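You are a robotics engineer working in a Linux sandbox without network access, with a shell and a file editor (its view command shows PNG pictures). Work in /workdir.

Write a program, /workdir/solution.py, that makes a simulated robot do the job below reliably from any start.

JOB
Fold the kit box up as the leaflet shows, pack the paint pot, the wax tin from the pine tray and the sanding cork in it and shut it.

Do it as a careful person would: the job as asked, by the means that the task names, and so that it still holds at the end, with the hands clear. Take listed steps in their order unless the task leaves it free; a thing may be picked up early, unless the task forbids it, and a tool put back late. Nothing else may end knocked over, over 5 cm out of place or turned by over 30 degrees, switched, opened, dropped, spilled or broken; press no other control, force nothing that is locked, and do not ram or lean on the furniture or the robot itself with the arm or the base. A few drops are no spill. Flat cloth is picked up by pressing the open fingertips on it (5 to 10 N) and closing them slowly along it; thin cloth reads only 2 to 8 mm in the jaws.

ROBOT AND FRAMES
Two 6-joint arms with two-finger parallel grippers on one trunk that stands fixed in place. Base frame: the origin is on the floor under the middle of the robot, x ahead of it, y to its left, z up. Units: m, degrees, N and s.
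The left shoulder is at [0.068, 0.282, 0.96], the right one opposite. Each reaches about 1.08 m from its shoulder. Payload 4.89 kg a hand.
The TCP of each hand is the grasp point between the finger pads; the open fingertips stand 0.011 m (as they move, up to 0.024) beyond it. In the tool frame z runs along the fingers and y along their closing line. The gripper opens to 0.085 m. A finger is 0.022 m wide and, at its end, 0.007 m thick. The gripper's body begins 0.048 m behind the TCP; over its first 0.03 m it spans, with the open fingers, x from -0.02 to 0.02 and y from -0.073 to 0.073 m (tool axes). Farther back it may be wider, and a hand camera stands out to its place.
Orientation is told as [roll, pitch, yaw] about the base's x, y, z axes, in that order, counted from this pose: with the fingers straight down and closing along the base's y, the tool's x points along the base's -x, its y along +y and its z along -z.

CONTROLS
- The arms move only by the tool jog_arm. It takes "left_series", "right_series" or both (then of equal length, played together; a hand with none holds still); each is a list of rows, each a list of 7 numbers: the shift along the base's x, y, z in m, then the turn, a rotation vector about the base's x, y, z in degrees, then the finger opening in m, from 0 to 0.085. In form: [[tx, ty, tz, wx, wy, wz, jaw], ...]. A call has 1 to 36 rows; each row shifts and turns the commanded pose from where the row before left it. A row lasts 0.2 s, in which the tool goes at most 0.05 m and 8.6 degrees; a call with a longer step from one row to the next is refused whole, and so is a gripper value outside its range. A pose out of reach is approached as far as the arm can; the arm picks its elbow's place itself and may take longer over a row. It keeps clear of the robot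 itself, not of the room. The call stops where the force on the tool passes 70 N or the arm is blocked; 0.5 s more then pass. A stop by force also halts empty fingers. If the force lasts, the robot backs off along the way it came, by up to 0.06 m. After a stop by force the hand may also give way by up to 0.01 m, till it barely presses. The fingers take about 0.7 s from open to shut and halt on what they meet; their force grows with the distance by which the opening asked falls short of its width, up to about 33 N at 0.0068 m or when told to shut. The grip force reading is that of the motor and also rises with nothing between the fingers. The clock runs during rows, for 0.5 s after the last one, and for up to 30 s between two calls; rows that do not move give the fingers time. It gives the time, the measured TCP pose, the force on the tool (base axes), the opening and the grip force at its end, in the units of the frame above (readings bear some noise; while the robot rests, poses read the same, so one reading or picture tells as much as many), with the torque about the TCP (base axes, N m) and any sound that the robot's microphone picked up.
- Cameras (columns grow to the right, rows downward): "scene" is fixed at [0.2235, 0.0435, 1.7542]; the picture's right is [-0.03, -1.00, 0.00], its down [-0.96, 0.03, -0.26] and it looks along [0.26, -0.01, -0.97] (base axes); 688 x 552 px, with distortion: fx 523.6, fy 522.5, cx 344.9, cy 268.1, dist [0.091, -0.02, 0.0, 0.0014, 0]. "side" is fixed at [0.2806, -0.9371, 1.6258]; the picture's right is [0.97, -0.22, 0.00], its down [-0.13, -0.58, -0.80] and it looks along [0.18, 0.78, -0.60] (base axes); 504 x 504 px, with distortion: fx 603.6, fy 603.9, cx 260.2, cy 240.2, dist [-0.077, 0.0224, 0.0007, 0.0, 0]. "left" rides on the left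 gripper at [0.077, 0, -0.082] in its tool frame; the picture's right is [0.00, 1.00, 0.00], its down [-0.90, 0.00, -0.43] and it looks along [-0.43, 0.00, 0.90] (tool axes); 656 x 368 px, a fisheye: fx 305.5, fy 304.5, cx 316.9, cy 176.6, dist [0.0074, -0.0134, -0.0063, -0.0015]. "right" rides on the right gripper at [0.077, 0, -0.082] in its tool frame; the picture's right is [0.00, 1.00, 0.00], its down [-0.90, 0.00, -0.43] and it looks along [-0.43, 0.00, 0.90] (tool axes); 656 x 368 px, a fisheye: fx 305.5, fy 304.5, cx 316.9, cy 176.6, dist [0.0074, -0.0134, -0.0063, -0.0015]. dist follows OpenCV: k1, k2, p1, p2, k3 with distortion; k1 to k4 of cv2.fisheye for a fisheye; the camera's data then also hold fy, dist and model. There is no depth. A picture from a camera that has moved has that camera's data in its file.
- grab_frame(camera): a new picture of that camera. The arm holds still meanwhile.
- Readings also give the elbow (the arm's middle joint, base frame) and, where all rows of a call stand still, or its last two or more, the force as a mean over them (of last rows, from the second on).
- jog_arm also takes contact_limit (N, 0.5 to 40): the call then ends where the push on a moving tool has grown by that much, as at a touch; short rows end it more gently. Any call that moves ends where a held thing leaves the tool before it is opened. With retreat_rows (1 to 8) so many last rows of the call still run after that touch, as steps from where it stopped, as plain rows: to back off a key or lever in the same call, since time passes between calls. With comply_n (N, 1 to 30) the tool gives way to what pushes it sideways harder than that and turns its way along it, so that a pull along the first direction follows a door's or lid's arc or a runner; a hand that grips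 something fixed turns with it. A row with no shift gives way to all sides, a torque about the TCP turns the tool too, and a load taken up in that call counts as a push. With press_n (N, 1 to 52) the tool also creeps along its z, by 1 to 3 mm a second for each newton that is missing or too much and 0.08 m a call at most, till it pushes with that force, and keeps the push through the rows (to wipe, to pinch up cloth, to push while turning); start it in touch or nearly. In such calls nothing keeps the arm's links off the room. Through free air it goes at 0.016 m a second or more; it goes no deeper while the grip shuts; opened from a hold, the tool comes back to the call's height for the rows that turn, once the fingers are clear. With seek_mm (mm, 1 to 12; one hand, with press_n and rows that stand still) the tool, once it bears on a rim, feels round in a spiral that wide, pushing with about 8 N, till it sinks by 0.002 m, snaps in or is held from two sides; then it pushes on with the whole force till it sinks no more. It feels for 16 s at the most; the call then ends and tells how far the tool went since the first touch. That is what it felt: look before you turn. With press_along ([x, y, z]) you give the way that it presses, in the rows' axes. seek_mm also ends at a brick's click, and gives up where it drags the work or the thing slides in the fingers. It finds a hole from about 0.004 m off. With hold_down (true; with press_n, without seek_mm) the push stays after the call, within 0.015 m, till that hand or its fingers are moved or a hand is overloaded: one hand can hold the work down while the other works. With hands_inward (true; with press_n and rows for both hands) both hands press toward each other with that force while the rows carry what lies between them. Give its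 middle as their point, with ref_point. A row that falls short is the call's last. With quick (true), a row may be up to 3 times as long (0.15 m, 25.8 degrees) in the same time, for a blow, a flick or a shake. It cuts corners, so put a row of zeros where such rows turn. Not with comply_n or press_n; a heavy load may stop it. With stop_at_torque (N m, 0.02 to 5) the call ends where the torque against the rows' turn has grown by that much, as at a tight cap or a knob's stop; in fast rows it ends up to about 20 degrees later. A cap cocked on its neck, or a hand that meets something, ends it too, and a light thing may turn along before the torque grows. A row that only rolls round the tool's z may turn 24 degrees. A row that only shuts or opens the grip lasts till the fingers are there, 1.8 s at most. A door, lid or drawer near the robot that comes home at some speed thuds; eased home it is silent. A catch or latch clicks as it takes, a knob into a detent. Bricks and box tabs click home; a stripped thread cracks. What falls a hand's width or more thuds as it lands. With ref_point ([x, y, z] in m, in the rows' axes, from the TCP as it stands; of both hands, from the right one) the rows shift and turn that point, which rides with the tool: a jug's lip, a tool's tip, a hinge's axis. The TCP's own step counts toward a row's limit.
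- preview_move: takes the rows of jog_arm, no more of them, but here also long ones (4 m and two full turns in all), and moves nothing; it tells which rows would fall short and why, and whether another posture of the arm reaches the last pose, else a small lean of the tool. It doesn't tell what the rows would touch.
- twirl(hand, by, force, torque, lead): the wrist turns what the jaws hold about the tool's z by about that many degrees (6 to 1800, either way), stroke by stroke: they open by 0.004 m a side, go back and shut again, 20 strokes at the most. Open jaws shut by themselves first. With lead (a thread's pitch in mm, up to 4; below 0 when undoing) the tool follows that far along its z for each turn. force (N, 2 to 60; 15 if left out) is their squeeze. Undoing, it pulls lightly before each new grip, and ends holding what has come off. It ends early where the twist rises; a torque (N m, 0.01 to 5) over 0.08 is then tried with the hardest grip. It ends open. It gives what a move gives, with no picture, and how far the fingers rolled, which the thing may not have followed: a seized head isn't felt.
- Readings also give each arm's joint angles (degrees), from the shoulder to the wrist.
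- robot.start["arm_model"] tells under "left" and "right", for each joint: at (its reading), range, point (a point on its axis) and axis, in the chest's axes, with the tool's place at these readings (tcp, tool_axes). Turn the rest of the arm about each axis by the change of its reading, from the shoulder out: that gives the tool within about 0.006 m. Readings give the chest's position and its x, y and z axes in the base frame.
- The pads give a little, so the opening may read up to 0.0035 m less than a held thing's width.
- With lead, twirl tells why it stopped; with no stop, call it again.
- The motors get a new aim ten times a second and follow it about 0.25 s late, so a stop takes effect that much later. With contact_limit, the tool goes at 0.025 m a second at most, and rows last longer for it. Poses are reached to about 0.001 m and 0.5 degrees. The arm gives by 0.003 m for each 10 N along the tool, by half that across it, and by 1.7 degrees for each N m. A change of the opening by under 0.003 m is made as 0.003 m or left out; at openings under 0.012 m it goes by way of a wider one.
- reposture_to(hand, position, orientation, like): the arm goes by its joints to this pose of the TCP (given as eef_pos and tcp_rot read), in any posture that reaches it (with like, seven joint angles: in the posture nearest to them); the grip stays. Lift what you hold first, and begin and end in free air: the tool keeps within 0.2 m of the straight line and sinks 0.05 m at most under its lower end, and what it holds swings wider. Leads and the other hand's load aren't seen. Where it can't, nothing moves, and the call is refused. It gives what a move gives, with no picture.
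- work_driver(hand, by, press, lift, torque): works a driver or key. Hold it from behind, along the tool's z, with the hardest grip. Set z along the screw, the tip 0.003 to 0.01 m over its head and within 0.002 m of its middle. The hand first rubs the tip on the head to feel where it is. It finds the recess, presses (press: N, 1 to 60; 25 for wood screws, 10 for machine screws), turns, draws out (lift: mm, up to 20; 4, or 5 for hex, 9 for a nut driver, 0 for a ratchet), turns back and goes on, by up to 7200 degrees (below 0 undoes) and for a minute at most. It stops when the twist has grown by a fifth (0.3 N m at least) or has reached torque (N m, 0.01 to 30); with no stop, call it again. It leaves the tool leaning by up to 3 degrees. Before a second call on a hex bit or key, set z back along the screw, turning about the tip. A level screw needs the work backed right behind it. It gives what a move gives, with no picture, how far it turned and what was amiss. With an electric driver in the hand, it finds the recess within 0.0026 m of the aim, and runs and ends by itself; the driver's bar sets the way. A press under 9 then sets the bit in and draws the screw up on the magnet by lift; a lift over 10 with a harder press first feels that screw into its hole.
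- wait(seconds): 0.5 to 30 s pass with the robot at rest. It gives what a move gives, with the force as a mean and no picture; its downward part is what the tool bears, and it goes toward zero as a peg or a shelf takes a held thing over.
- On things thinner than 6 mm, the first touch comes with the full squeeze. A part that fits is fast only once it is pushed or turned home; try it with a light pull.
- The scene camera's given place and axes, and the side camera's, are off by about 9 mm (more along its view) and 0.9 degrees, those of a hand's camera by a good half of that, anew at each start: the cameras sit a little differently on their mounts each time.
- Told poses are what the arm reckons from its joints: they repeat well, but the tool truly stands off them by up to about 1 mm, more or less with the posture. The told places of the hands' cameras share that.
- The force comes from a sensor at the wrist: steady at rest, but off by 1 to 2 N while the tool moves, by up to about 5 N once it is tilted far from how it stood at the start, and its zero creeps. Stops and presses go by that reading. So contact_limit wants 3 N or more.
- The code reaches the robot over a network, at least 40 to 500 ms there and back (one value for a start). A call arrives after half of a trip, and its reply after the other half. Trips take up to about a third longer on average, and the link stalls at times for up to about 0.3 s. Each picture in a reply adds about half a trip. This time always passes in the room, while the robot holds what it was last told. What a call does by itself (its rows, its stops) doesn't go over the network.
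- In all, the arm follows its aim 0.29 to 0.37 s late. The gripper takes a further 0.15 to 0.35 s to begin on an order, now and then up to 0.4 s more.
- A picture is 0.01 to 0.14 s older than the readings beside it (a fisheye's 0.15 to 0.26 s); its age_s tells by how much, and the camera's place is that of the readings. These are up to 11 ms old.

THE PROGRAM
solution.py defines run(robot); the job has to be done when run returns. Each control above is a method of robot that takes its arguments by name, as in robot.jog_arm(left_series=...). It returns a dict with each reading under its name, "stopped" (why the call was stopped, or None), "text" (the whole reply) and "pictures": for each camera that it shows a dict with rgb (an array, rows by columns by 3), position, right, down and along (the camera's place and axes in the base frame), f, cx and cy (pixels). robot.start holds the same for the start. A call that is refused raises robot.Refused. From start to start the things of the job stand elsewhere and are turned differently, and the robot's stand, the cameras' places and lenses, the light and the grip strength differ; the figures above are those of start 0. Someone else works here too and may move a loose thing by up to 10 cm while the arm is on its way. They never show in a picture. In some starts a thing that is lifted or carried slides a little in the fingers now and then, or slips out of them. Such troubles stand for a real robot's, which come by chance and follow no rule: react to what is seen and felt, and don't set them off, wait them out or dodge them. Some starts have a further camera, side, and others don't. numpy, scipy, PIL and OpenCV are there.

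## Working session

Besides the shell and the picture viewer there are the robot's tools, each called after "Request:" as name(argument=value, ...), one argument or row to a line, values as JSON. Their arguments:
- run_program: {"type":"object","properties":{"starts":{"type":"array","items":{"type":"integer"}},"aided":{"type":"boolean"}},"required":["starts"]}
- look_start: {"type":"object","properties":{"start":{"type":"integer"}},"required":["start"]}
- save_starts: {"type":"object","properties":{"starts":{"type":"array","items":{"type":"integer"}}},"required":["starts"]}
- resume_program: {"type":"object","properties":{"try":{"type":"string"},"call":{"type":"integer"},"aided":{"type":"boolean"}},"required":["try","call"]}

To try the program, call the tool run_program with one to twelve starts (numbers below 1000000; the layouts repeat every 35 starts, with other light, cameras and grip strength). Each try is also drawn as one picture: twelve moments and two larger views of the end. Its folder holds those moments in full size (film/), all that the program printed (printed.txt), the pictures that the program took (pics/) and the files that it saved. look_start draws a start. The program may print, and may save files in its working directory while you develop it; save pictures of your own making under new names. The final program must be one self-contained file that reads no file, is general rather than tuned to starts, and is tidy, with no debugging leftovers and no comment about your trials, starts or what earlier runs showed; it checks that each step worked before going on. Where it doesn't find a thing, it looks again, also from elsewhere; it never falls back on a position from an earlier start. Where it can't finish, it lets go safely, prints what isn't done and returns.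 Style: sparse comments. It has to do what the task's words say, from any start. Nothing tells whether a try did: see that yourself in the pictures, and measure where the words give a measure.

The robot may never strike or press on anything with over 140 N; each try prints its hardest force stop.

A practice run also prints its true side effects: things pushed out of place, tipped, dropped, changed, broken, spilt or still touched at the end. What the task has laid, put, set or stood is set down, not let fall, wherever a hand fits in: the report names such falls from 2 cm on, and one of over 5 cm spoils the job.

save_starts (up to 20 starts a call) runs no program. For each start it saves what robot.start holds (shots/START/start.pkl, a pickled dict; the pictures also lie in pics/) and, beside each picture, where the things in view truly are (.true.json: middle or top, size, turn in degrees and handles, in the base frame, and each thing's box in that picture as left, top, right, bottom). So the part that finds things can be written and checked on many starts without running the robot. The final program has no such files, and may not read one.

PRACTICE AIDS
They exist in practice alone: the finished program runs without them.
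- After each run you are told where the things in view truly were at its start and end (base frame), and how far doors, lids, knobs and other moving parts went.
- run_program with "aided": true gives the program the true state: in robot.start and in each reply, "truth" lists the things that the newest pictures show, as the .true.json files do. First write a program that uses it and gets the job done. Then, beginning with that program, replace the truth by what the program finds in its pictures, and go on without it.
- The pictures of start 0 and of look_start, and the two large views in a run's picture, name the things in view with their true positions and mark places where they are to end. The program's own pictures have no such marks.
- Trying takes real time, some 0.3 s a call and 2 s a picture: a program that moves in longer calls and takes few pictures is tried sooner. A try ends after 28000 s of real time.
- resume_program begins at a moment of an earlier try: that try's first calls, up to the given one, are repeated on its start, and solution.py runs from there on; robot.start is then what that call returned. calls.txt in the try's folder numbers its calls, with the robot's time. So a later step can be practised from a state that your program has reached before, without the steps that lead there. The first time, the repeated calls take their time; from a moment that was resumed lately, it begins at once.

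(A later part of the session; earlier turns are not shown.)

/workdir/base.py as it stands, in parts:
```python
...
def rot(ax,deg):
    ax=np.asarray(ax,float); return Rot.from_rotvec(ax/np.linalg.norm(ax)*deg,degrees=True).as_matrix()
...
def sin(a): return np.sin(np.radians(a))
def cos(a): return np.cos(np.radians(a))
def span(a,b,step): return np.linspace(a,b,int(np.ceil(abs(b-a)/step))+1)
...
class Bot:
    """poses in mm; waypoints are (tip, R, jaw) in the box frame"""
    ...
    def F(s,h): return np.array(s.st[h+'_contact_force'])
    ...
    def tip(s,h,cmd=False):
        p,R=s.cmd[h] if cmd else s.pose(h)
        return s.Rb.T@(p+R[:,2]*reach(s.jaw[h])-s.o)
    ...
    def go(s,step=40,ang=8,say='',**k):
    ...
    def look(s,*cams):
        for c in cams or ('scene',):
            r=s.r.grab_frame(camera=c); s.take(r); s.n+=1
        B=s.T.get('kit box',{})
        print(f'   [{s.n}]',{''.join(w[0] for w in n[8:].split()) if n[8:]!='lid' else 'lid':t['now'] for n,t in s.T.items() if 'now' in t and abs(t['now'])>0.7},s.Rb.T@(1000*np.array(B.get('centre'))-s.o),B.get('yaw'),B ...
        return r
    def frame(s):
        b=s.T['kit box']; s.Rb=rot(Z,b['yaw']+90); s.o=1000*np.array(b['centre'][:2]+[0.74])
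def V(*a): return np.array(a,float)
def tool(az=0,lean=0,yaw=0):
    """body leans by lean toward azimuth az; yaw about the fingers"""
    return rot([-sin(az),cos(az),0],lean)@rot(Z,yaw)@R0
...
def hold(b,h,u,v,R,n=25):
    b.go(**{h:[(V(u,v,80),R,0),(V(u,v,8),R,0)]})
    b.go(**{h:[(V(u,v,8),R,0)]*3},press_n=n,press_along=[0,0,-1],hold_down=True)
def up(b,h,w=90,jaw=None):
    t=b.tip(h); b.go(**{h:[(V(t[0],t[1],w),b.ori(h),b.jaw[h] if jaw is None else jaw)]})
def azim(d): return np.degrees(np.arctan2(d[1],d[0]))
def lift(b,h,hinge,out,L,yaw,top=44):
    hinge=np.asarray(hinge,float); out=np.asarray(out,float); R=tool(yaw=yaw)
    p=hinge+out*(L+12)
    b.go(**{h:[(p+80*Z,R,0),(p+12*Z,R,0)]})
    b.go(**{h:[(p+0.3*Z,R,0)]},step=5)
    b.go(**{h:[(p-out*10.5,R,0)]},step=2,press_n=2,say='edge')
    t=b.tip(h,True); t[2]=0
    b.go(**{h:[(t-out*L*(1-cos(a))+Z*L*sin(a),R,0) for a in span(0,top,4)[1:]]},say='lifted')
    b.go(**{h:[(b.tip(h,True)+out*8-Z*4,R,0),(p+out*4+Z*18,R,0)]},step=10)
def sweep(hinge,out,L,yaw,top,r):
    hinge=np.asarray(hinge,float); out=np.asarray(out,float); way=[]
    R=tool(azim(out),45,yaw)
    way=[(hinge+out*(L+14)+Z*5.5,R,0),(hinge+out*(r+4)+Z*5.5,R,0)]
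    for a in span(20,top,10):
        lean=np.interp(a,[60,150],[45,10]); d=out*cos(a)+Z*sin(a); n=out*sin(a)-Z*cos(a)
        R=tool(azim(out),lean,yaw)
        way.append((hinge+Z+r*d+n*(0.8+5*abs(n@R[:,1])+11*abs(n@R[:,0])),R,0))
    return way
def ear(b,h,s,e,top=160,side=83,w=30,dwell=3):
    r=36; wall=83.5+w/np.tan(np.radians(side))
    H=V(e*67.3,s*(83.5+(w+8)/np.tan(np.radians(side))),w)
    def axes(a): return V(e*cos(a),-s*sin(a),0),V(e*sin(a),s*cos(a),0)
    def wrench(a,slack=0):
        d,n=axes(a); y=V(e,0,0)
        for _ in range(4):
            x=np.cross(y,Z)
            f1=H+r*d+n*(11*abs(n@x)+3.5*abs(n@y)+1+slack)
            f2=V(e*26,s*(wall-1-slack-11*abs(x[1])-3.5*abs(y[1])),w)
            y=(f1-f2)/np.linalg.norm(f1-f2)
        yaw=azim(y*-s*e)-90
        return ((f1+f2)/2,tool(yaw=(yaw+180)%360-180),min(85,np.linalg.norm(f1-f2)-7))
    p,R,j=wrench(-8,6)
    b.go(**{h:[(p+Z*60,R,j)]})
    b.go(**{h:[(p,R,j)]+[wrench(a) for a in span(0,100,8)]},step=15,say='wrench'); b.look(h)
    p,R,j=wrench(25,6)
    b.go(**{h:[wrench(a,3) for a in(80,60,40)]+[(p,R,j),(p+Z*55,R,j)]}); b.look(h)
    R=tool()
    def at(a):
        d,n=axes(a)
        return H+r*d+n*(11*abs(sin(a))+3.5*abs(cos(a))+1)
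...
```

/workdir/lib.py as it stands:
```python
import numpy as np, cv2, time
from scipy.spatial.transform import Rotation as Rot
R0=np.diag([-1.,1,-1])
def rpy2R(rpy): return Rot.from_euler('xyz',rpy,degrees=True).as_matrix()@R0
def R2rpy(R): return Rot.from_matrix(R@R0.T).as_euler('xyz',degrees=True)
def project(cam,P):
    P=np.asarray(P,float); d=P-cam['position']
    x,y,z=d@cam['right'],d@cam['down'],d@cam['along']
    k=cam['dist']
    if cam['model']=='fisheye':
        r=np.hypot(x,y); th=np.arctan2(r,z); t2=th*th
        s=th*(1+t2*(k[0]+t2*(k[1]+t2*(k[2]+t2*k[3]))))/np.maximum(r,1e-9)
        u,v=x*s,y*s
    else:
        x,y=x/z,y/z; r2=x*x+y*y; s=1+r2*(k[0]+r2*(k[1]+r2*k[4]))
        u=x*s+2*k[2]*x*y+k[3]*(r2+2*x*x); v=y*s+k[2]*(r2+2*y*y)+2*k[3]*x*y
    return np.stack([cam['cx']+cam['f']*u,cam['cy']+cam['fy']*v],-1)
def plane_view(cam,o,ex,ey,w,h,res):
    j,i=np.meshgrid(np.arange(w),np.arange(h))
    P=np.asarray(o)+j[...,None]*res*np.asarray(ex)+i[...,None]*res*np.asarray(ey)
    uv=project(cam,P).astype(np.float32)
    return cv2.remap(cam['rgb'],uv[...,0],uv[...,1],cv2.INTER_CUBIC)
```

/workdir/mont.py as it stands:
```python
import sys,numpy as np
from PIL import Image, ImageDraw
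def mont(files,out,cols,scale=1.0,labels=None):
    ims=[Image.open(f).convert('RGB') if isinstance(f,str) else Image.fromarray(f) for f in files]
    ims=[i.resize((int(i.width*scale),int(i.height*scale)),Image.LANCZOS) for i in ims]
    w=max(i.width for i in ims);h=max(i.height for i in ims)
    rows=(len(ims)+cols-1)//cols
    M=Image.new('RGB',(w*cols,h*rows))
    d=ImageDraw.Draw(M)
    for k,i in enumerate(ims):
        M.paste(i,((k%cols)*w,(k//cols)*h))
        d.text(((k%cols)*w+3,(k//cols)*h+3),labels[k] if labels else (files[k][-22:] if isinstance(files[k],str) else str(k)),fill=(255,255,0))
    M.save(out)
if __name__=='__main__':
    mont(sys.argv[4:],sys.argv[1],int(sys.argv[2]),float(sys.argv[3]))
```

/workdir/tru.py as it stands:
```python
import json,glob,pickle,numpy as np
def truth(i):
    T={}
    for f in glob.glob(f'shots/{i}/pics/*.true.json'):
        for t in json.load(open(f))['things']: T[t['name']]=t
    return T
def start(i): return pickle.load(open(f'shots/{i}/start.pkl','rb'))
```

Request:
run_program(
  starts=[29],
  aided=true,
)

```text
start 29: the program crashed; ended at 114 s after 52 calls; force stops 0; side effects: kit box is still touched; kit box right side is still touched; pressed on wallx+ with the arm or base; picture: runs/010_start29/film.png
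truly, at the start (base frame, m): kit box middle [0.446, 0.186, 0.741], turned -90.0 degrees; paint pot middle [0.308, -0.203, 0.756], turned -24.0 degrees; kit box inside top [0.447, 0.186, 0.742], turned -90.0 degrees; wax tin middle [0.339, -0.134, 0.754], turned -24.0 degrees; sanding cork middle [0.371, -0.063, 0.754], turned -24.0 degrees; kit box left lid wing middle [0.638, 0.286, 0.741], turned to 0.0 degrees (shut 90.0, open 0.0); kit box lid middle [0.635, 0.186, 0.741], turned to 0.0 degrees (shut 90.0, open 0.0); kit box left back ear middle [0.542, 0.296, 0.741], turned to 0.0 degrees (shut 90.0, open 0.0); kit box back wall middle [0.542, 0.186, 0.741], turned to -0.0 degrees (shut 90.0, open 0.0); kit box lid flap middle [0.723, 0.186, 0.741], turned to 0.0 degrees (shut 90.0, open 0.0); kit box right lid wing middle [0.638, 0.085, 0.741], turned to 0.0 degrees (shut 90.0, open 0.0); kit box right back ear middle [0.541, 0.076, 0.741], turned to 0.0 degrees (shut 90.0, open 0.0); kit box left side middle [0.446, 0.296, 0.741], turned to -0.0 degrees (shut 90.0, open 0.0); pine tray middle [0.34, -0.132, 0.746], turned -24.0 degrees; yellow t-shirt middle [0.889, 0.306, 0.775], its own corners (two of the hem, then the upper outer ends) [[0.913, 0.246, 0.741], [0.866, 0.297, 0.741], [0.9, 0.412, 0.741], [0.928, 0.33, 0.741]], the middle of its top edge [0.91, 0.322, 0.817], 17% lying open; kit box right side middle [0.446, 0.076, 0.741], turned to -0.0 degrees (shut 90.0, open 0.0)
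truly, at the end (base frame, m): kit box middle [0.448, 0.186, 0.741], turned -90.0 degrees; paint pot middle [0.308, -0.203, 0.756], turned -24.0 degrees; kit box inside top [0.45, 0.186, 0.742], turned -90.0 degrees; wax tin middle [0.339, -0.134, 0.754], turned -24.0 degrees; sanding cork middle [0.371, -0.063, 0.754], turned -24.0 degrees; kit box left side middle [0.449, 0.296, 0.741], turned to 0.0 degrees (shut 90.0, open 0.0); kit box right side middle [0.448, 0.089, 0.764], turned to 60.8 degrees (shut 90.0, open 0.0); kit box right front ear middle [0.383, 0.115, 0.778], turned to 94.2 degrees (shut 90.0, open 0.0); kit box right back ear middle [0.514, 0.114, 0.778], turned to 93.6 degrees (shut 90.0, open 0.0); kit box left front ear middle [0.352, 0.296, 0.741], turned to 0.0 degrees (shut 90.0, open 0.0); kit box back wall middle [0.545, 0.185, 0.741], turned to 0.0 degrees (shut 90.0, open 0.0); kit box front wall middle [0.352, 0.186, 0.741], turned to 0.0 degrees (shut 90.0, open 0.0); kit box left back ear middle [0.544, 0.295, 0.741], turned to 0.1 degrees (shut 90.0, open 0.0); kit box wall top middle [0.323, 0.186, 0.741], turned to -0.0 degrees (shut 90.0, open 0.0); kit box inner wall middle [0.295, 0.186, 0.741], turned to -0.0 degrees (shut 90.0, open 0.0); kit box lid middle [0.637, 0.185, 0.741], turned to -0.0 degrees (shut 90.0, open 0.0)
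truly, parts that move: kit box left lid wing turns from 90 (shut) to 0 (open) degrees: 0 at the start, 0 to 0 on the way, 0 at the end; kit box lid turns from 90 (shut) to 0 (open) degrees: 0 at the start, 0 to 0 on the way, -0 at the end; kit box left back ear turns from 90 (shut) to 0 (open) degrees: 0 at the start, 0 to 0.1 on the way, 0.1 at the end; kit box back wall turns from 90 (shut) to 0 (open) degrees: -0 at the start, -0 to -0 on the way, 0 at the end; kit box lid flap turns from 90 (shut) to 0 (open) degrees: 0 at the start, 0 to 0 on the way, 0 at the end; kit box right lid wing turns from 90 (shut) to 0 (open) degrees: 0 at the start, 0 to 0 on the way, 0 at the end; kit box right back ear turns from 90 (shut) to 0 (open) degrees: 0 at the start, -9.6 to 162.8 on the way, 93.6 at the end; kit box left side turns from 90 (shut) to 0 (open) degrees: -0 at the start, -0 to -0 on the way, 0 at the end
 -6.6} [1. 2. 1.] -90.0 0
   [11] {'rbe': -9.6, 'rs': 142.4, 'rfe': -9.6} [1. 2. 1.] -90.0 0
   [13] {'rs': 84.3} [1. 2. 1.] -90.0 0
[16] 42.8 wrench r tip [-47.7 -63.3  30.6] err [-0.3 -0.2  0.6] F [-0.5 -0.1 -0.3] jaw 42.0  
   [17] {'rs': 78.9, 'rfe': 98.7} [1. 2. 1.] -90.0 0
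   [19] {'rs': 77.0, 'rfe': 49.8} [1. 2. 1.] -90.0 0
[20] 51.1 ear r tip [-63.7 -97.4  30.1] err [-0.3 -1.1  0.1] F [-0.9 -0.1 -0.2] jaw 83.3  
[21] 57.3 pinch r tip [-31.7 -81.4  30.4] err [-0.4 -1.3  0.4] F [-0.8 -0.7 -0.4] jaw 18.7  
   [22] {'rs': 80.6, 'rfe': 163.7} [1. 2. 1.] -90.0 0
   [25] {'rs': 76.8, 'rfe': 94.3} [1. 2. 1.] -90.0 0
[27] 71.9 wrench r tip [ 47.2 -62.8  30.9] err [-0.2  0.3  0.9] F [ 0.7 -0.4 -0.3] jaw 42.0  
   [28] {'rbe': 100.9, 'rs': 80.9, 'rfe': 94.3} [1. 1. 1.] -90.0 0
   [30] {'rbe': 51.2, 'rs': 80.7, 'rfe': 94.3} [1. 1. 1.] -90.0 0
[31] 81.0 ear r tip [ 63.9 -96.6  30.1] err [ 0.5 -0.2  0.1] F [ 0.3 -0.3  0.6] jaw 83.3  
[32] 87.2 pinch r tip [ 31.4 -80.2  30.8] err [ 0.1 -0.1  0.8] F [ 0.1  0.1 -0.5] jaw 19.2  
   [33] {'rbe': 162.8, 'rs': 82.6, 'rfe': 94.3} [1. 1. 1.] -90.0 0
   [36] {'rbe': 93.7, 'rs': 77.9, 'rfe': 94.3} [1. 1. 1.] -90.0 0
[41] 100.8  r tip [  0.6 -25.3   2.2] err [ 0.6 -0.5 -5.8] F [-4.5 -3.  19.8] jaw 0.0  
[44] 105.9 edge l tip [  0.1 138.    1.6] err [0.1 0.  1.6] F [0.2 2.  3.2] jaw 0.0  
[45] 109.0 lifted l tip [ -0.4 122.1  36.3] err [-0.5 -0.8 -0.5] F [-0.3  0.1 -0.5] jaw 0.0  
[47] 113.1 fold l tip [ -4.6 137.1  11.9] err [ -4.1  95.6 -18.5] F [ 1.   2.7 -0.3] jaw 0.0 stopped in row 7 (left hand): the arm was blocked (forearm on something outside); the comm ['the left forearm leant on something, up to 220 N', 'hardest press of base, trunk or arm so far: 202 N']
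   [51] {'rbe': 93.6, 'rs': 60.8, 'rfe': 94.2} [2. 0. 1.] -90.0 0
Traceback (most recent call last):
  File "solution.py", line 151, in run
    b.go(**{h:way},step=10,say='fold'); b.look(h)
    ~~~~^^^^^^^^^^^^^^^^^^^^^^^^^^^^^^
  File "solution.py", line 73, in go
    s.look('side','scene','left','right'); raise RuntimeError(r['stopped'])
                                           ^^^^^^^^^^^^^^^^^^^^^^^^^^^^^^^^
RuntimeError: stopped in row 7 (left hand): the arm was blocked (forearm on something outside); the commanded pose is now the measured one
```

```bash
cd /workdir
python3 - <<'E'
from tru import *
from lib import *
from mont import *
out=[];lab=[]
for i in range(35):
    T=truth(i)
    t=T.get('yellow t-shirt')
    if t: print(i,t['centre'][:2],round(np.degrees(np.arctan2(*(np.array(t['own_corners'][2])-t['own_corners'][0])[1::-1])),1),end=' | ')
for i in (0,29,14,16,19,27,32,23):
    cam=start(i)['pictures']['scene']
    im=plane_view(cam,[1.15,0.85,0.74],[0,-1,0],[-1,0,0],480,440,0.0025).copy()
    for y in np.arange(-0.3,0.81,0.1):
        for x in np.arange(0.1,1.11,0.1):
            cv2.circle(im,(int(round((0.85-y)/0.0025)),int(round((1.15-x)/0.0025))),3 if abs(y)<1e-6 and abs(x-0.5)<1e-6 else 1,(255,0,0),-1)
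    out.append(im);lab.append(str(i))
mont(out,'a.png',4,1,lab)
E
```

```text
0 [0.939, 0.356] 94.5 | 4 [0.939, 0.357] 94.8 | 5 [0.989, 0.306] 94.5 | 11 [0.889, 0.306] 94.5 | 12 [0.889, 0.306] 94.5 | 22 [0.939, 0.356] 94.5 | 24 [0.889, 0.306] 94.5 | 26 [0.889, 0.306] 94.5 | 29 [0.889, 0.306] 94.5 | 31 [0.889, 0.307] 94.8 | 32 [0.989, 0.306] 94.5 | 
```

View /workdir/a.png

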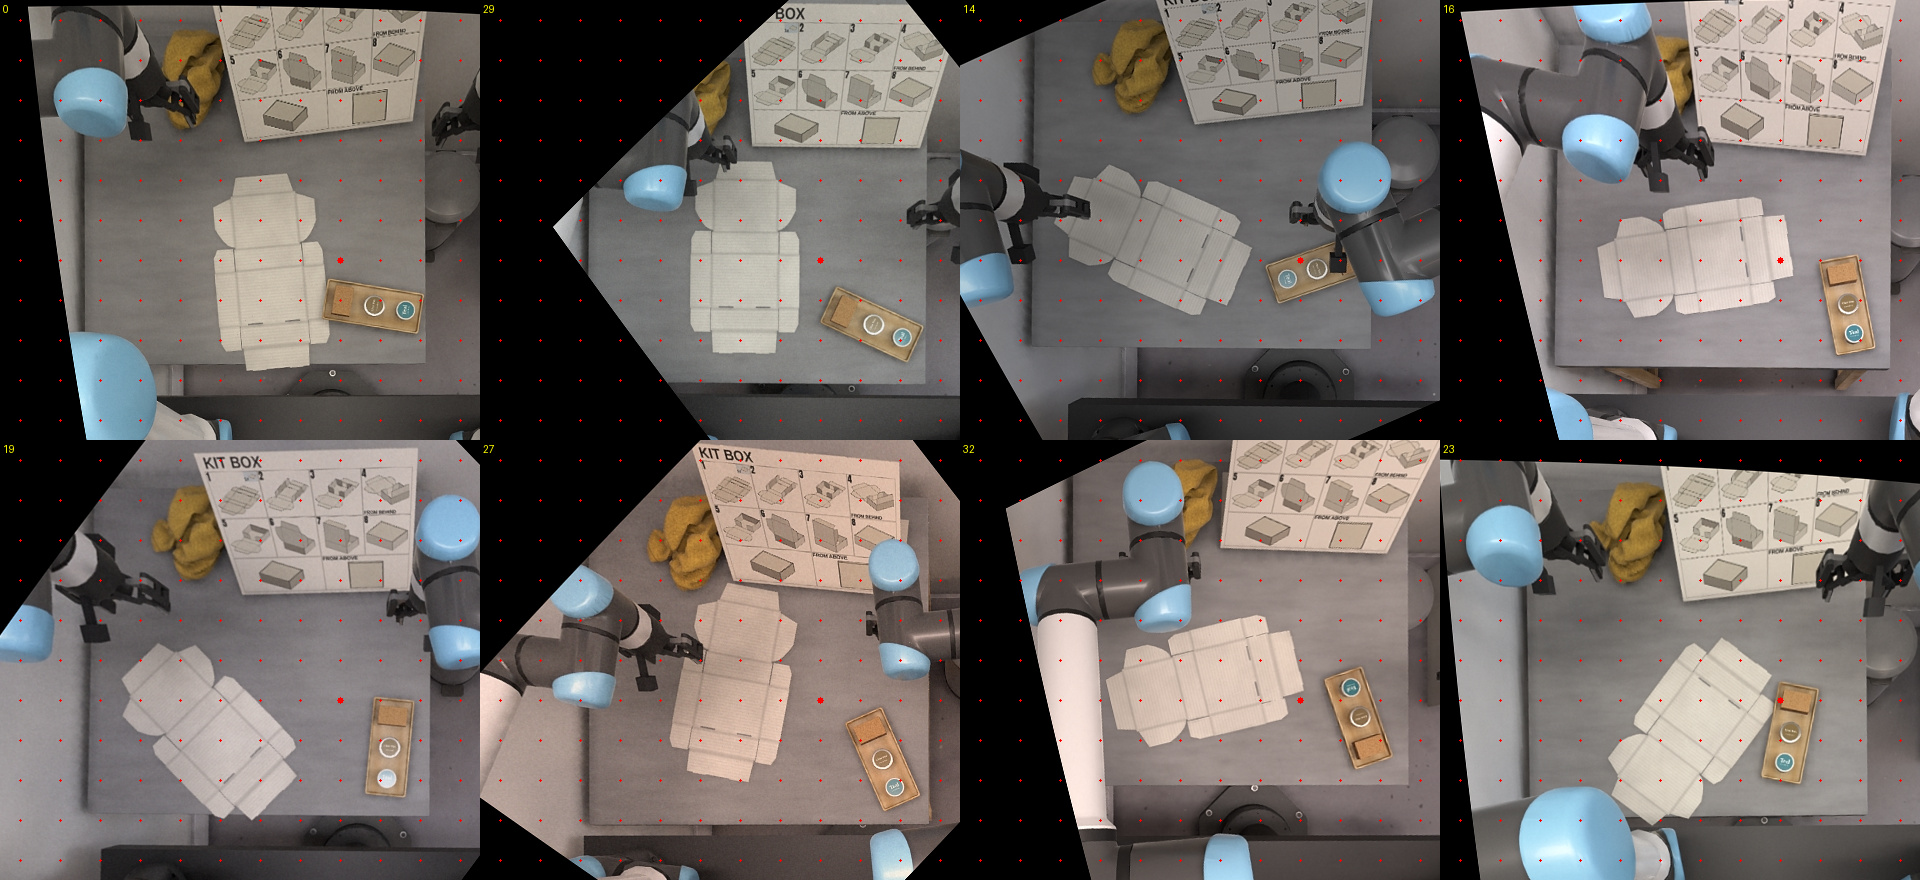

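```bash
cd /workdir
python3 - <<'E'
s=open('base.py').read()
a=s.index('def azim');c=s.index('def ear')
s=s[:a]+'''def azim(d): return np.degrees(np.arctan2(d[1],d[0]))
def meet_edge(b,h,edge,out,R,push=9):
    """slide the flat of the shut fingers along the table until it pushes on the edge; returns the aim"""
    p=edge+out*(11+7)
    b.go(**{h:[(p+80*Z,R,0),(p+6*Z,R,0)]})
    f0=b.Rb.T@b.F(h)
    b.go(**{h:[(p-6*Z,R,0)]},step=2,contact_limit=4)
    p[2]=b.tip(h)[2]-0.6
    t=p-out*8
    b.go(**{h:[(p,R,0),(t,R,0)]},step=3)
    for _ in range(5):
        f=b.Rb.T@b.F(h)-f0
        print('  edge',b.tip(h),f)
        if f@out>push-1.5: break
        t=t-out*min(2.5,(push-f@out)/3.3)
        b.go(**{h:[(t,R,0)]},step=1.5)
    felt=b.tip(h); felt[2]=0
    t=t.copy(); t[2]=0
    return felt-out*11,(felt-t)@out
def fold_way(hinge,out,L,pre,top,R):
    way=[]
    for a in list(span(0,60,5)[1:])+list(span(60,top,8)[1:]):
        d=out*cos(a)+Z*sin(a)
        r=np.interp(a,[60,90,110],[L,L-9,L-11])
        if a<=90: p=hinge+out*(L*cos(a)+np.interp(a,[25,60],[-pre,0.8]))+Z*min(L*sin(a),np.interp(a,[60,90],[L*sin(60),L-9]))
        else: p=hinge+Z*0.8+r*d+0.8*(out*sin(a)-Z*cos(a))
        way.append((p+out*11,R,0))
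    return way
def crease(b,h,hinge,out,L,top,dwell,R):
    edge,pre=meet_edge(b,h,hinge+out*L,out,R)
    hinge=edge-out*L
    way=fold_way(hinge,out,L,pre,top,R)
    b.go(**{h:way[:8]},say='lifted')
    b.go(**{h:way[8:]+way[-1:]*int(5*dwell)},say='fold'); b.look(h)
    b.go(**{h:way[:15:-2]+[(hinge+out*45+Z*(L-9),R,0),(hinge+out*45+Z*90,R,0)]}); b.look(h)
def chain(A,rho,r,off=0.8):
    """point on the outer face of the inner wall, r from its crease"""
    d=lambda a:V(-cos(a),0,sin(a))
    return V(-69.5,0,0.8)+53*d(A)+4.8*d(A+rho/2)+r*d(A+rho)+off*d(A+rho-90)
def front(b,h):
    R=tool(); out=-X; v=-15*Y
    edge,pre=meet_edge(b,h,V(-180,0,0)+v,out,R)
    du=edge[0]+180; print('du',du,pre)
    way=[]
    for t in span(0,1,1/6)[1:]: way.append(chain(0,30*t,52.7,0)-0.8*Z+X*pre)
    for t in span(0,1,1/8)[1:]: way.append(chain(30*t,30,52.7,0)-0.8*Z+X*pre*(1-t))
    for t in span(0,1,1/8)[1:]:
        A,rho=30+40*t,30-10*t; way.append(chain(A,rho,52.7)-Z*(1+9*t))
    for A in (77,84,90): way.append(chain(A,20,43))
    way=[(p+v+X*(du-11),R,0) for p in way]
    for a,c in((0,6),(6,14),(14,22),(22,25)):
        b.go(**{h:way[a:c]},say='front'); b.look(h)
    b.go(**{h:way[-1:]*10+[(V(-150,-15,100),R,0),(V(-165,-15,140),R,0)]}); b.look(h)
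    v=-30*Y
    def grip(inner,lean,jaw,c):
        R=tool(180,lean,90); y=rot(-Y,lean)@X
        return (inner-y*(jaw/2+c)+v+X*du,R,jaw)
    way=[grip(chain(40,10,40),25,85,7)]
    b.go(**{h:[(way[0][0]+V(-15,0,50),)+way[0][1:],way[0]]})
    way=[grip(chain(A,rho,40),lean,85,7) for A,rho,lean in((55,10,25),(70,12,25),(82,18,22),(88,30,18),(89,45,14),(89,60,10),(89,75,10))]
    b.go(**{h:way},step=10,say='roll1'); b.look(h)
    def both(rho,r):
        p=chain(89,rho,r); lean=np.interp(rho,[100,150],[10,0])
        return grip(p,lean,max(0,(p[0]+71)/cos(lean)),0)
    way=[grip(chain(89,90,42),10,65,0)]+[both(rho,42) for rho in (100,110,120,130)]
    b.go(**{h:way},step=5,say='roll2'); b.look(h)
    b.go(**{h:[both(rho,40) for rho in (140,150,160,168)]},step=5,say='roll3'); b.look(h)
    p,R,j=both(176,38)
    b.go(**{h:[(p,R,j)]*3},step=5,say='roll4'); b.look(h)
    p=V(-67.1+du,-30,16)
    b.go(**{h:[(p,R,3)]*5},step=5,say='roll5'); b.look(h)
    b.go(**{h:[(p,R,30)]*3+[(p+Z*80,R,30)]}); b.look(h)
'''+s[c:]
s=s.replace("""        yaw=azim(y*-s*e)-90
""","""        yaw=azim(y*e)-90*s
""").replace("top=160,side=83","top=148,side=87")
open('base.py','w').write(s)
E
cat > e.py <<'E'
def run(robot):
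    b=Bot(robot); b.frame()
    H={-1:'right',1:'left'}
    def holder(s):
        g=H[-s]; R=tool(-90*s,18,90*s)
        b.go(**{H[s]:[(V(0,s*150,110),tool(yaw=-90*s),0)],g:[(V(0,-s*40,110),R,0)]})
        hold(b,g,0,-s*25,R)
    for s in(1,-1):
        holder(s)
        crease(b,H[s],V(0,s*83.5,0),V(0,s,0),53,145,7,tool(yaw=-90*s))
        if s>0: up(b,H[-s],110)
    for s in(-1,1):
        if s>0: holder(s)
        for e in(-1,1):
            ear(b,H[s],s,e); b.look(H[s])
        up(b,H[-s],110); up(b,H[s],110)
    R=tool(90,15,-155)
    b.go(left=[(V(35,100,120),tool(yaw=-80),0),(V(35,25,110),R,0)],right=[(V(-150,-60,120),tool(),0)])
    hold(b,'left',35,20,R)
    front(b,'right')
    up(b,'left',120)
    b.go(left=[(V(100,150,200),tool(yaw=-80),0)],right=[(V(100,-300,200),tool(),0)])
    b.look('scene','side')
E
cat base.py e.py > solution.py
```

```text
(no output)
```

Request:
run_program(
  starts=[29],
  aided=true,
)

```text
start 29: the program ran to its end; ended at 245 s after 117 calls; force stops 0; side effects: none; picture: runs/011_start29/film.png
truly, at the start (base frame, m): kit box middle [0.446, 0.186, 0.741], turned -90.0 degrees; paint pot middle [0.308, -0.203, 0.756], turned -24.0 degrees; kit box inside top [0.447, 0.186, 0.742], turned -90.0 degrees; wax tin middle [0.339, -0.134, 0.754], turned -24.0 degrees; sanding cork middle [0.371, -0.063, 0.754], turned -24.0 degrees; kit box left lid wing middle [0.638, 0.286, 0.741], turned to 0.0 degrees (shut 90.0, open 0.0); kit box lid middle [0.635, 0.186, 0.741], turned to 0.0 degrees (shut 90.0, open 0.0); kit box left back ear middle [0.542, 0.296, 0.741], turned to 0.0 degrees (shut 90.0, open 0.0); kit box back wall middle [0.542, 0.186, 0.741], turned to -0.0 degrees (shut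 90.0, open 0.0); kit box lid flap middle [0.723, 0.186, 0.741], turned to 0.0 degrees (shut 90.0, open 0.0); kit box right lid wing middle [0.638, 0.085, 0.741], turned to 0.0 degrees (shut 90.0, open 0.0); kit box right back ear middle [0.541, 0.076, 0.741], turned to 0.0 degrees (shut 90.0, open 0.0); kit box left side middle [0.446, 0.296, 0.741], turned to -0.0 degrees (shut 90.0, open 0.0); pine tray middle [0.34, -0.132, 0.746], turned -24.0 degrees; yellow t-shirt middle [0.889, 0.306, 0.775], its own corners (two of the hem, then the upper outer ends) [[0.913, 0.246, 0.741], [0.866, 0.297, 0.741], [0.9, 0.412, 0.741], [0.928, 0.33, 0.741]], the middle of its top edge [0.91, 0.322, 0.817], 17% lying open; kit box right side middle [0.446, 0.076, 0.741], turned to -0.0 degrees (shut 90.0, open 0.0)
truly, at the end (base frame, m): kit box middle [0.451, 0.188, 0.741], turned -89.0 degrees; paint pot middle [0.308, -0.203, 0.756], turned -24.0 degrees; kit box inside top [0.452, 0.188, 0.742], turned -89.0 degrees; wax tin middle [0.339, -0.134, 0.754], turned -24.0 degrees; sanding cork middle [0.371, -0.063, 0.754], turned -24.0 degrees; kit box left back ear middle [0.545, 0.298, 0.743], turned to -0.0 degrees (shut 90.0, open 0.0); kit box left side middle [0.45, 0.298, 0.743], turned to 5.1 degrees (shut 90.0, open 0.0); kit box left lid wing middle [0.642, 0.29, 0.741], turned to 0.0 degrees (shut 90.0, open 0.0); kit box back wall middle [0.547, 0.189, 0.741], turned to 0.0 degrees (shut 90.0, open 0.0); kit box lid middle [0.639, 0.189, 0.741], turned to -0.0 degrees (shut 90.0, open 0.0); kit box right back ear middle [0.547, 0.08, 0.749], turned to -0.0 degrees (shut 90.0, open 0.0); kit box left front ear middle [0.353, 0.297, 0.743], turned to -0.0 degrees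 (shut 90.0, open 0.0); pine tray middle [0.34, -0.132, 0.746], turned -24.0 degrees; kit box right side middle [0.452, 0.079, 0.749], turned to 17.1 degrees (shut 90.0, open 0.0); kit box right lid wing middle [0.644, 0.089, 0.741], turned to 0.0 degrees (shut 90.0, open 0.0); kit box lid flap middle [0.728, 0.19, 0.741], turned to 0.0 degrees (shut 90.0, open 0.0)
truly, parts that move: kit box left lid wing turns from 90 (shut) to 0 (open) degrees: 0 at the start, 0 to 0 on the way, 0 at the end; kit box lid turns from 90 (shut) to 0 (open) degrees: 0 at the start, 0 to 0 on the way, -0 at the end; kit box left back ear turns from 90 (shut) to 0 (open) degrees: 0 at the start, 0 to 0 on the way, -0 at the end; kit box back wall turns from 90 (shut) to 0 (open) degrees: -0 at the start, -0 to -0 on the way, 0 at the end; kit box lid flap turns from 90 (shut) to 0 (open) degrees: 0 at the start, 0 to 0 on the way, 0 at the end; kit box right lid wing turns from 90 (shut) to 0 (open) degrees: 0 at the start, 0 to 0 on the way, 0 at the end; kit box right back ear turns from 90 (shut) to 0 (open) degrees: 0 at the start, 0 to 0 on the way, -0 at the end; kit box left side turns from 90 (shut) to 0 (open) degrees: -0 at the start, -0 to 5.1 on the way, 5.1 at the end
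 0
[73] 170.8 ear l tip [64.1 93.7 30.2] err [0.7 0.1 0.2] F [ 0.  -0.1 -0.1] jaw 84.8  
[74] 177.4 pinch l tip [31.6 71.9 30. ] err [ 0.3  0.5 -0. ] F [0.1 0.5 0. ] jaw 31.2  
   [75] {'ls': 5.0, 'rs': 17.1} [3. 2. 1.] -90.0 0
   [78] {'ls': 5.0, 'rs': 17.1} [3. 2. 1.] -90.0 0
[79] 185.4  r tip [  1.  -25.8 104.8] err [ 0.2 -2.4 -5.2] F [-1.2 -0.4  0.2] jaw 0.0  
[83] 194.8  l tip [34.2 20.1  2.4] err [-1.1  0.1 -5.6] F [-7.4  0.1 28.8] jaw 0.0  
[85] 198.3  r tip [-198.   -15.    -0.1] err [-0.1  0.   5.9] F [ 0.1 -0.1  0.3] jaw 0.0 stopped in row 5 (right hand): the force on the tool changed by as much as was asked; the  
  edge [-189.8  -14.9    0.2] [-1.8 -0.3  2.3]
  edge [-187.7  -14.9    0.1] [-2.2 -0.4  2.9]
  edge [-186.3  -15.3   -0.1] [-4.9  0.3  3.3]
  edge [-186.2  -15.3   -0.1] [-6.4 -0.9  3.8]
  edge [-185.8  -15.1    0. ] [-10.   -0.7   4.3]
du 5.206982550992848 2.0657447217344327
[91] 206.5 front r tip [-175.8  -15.2   27.7] err [ 0.8 -0.1  0.1] F [-0.4  0.1  0.1] jaw 0.0  
   [92] {'ls': 5.0, 'rs': 17.1, 'fw': 0.9} [4. 2. 1.] -90.0 0
[93] 209.3 front r tip [-150.9  -15.4   75.5] err [ 0.1 -0.3 -0. ] F [-0.6 -0.4 -0.2] jaw 0.0  
   [94] {'ls': 5.0, 'rs': 17.1, 'fw': 0.9} [5. 2. 1.] -90.0 0
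[95] 212.0 front r tip [-94.7 -15.1  98.1] err [0.5 0.  0.1] F [-0.4  0.1  0.2] jaw 0.0  
   [96] {'ls': 5.0, 'rs': 17.1, 'fw': 0.9} [5. 2. 1.] -90.0 0
[97] 213.8 front r tip [-60.6 -15.4  99.7] err [ 0.  -0.3  0.5] F [-0.5 -0.1 -0.2] jaw 0.0  
   [98] {'ls': 5.0, 'rs': 17.1, 'fw': 0.9} [5. 2. 1.] -90.0 0
   [100] {'ls': 5.0, 'rs': 17.1, 'fw': 0.9} [5. 2. 1.] -90.0 0
[102] 225.9 roll1 r tip [-72.1 -29.9  61.5] err [0.7 0.2 0.7] F [-0.2  0.2  0.3] jaw 84.8  
   [103] {'ls': 5.0, 'rs': 17.1, 'fw': 0.9} [5. 2. 1.] -89.0 0
[104] 229.9 roll2 r tip [-46.8 -30.6  29.2] err [-0.  -0.5  0.5] F [0.  0.2 0.3] jaw 37.9  
   [105] {'ls': 5.0, 'rs': 17.1, 'fw': 0.9} [5. 2. 1.] -89.0 0
[106] 231.8 roll3 r tip [-58.  -30.7  16.4] err [ 0.2 -0.5  0.8] F [-0.1 -0.3  0.3] jaw 15.1  
   [107] {'ls': 5.0, 'rs': 17.1, 'fw': 0.9} [5. 2. 1.] -89.0 0
[108] 233.6 roll4 r tip [-60.7 -30.2  16.7] err [0.4 0.  0.4] F [ 0.1 -0.3  0.1] jaw 10.0  
   [109] {'ls': 5.1, 'rs': 17.1, 'fw': 0.9} [5. 2. 1.] -89.0 0
[110] 235.9 roll5 r tip [-61.2 -30.6  16.3] err [ 0.7 -0.4  0.3] F [0.1 0.  0. ] jaw 2.4  
   [111] {'ls': 5.1, 'rs': 17.1, 'fw': 0.9} [5. 2. 1.] -89.0 0
   [113] {'ls': 5.1, 'rs': 17.1, 'fw': 0.9} [5. 2. 1.] -89.0 0
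   [117] {'ls': 5.1, 'rs': 17.1, 'fw': 0.8} [5. 2. 1.] -89.0 0
```

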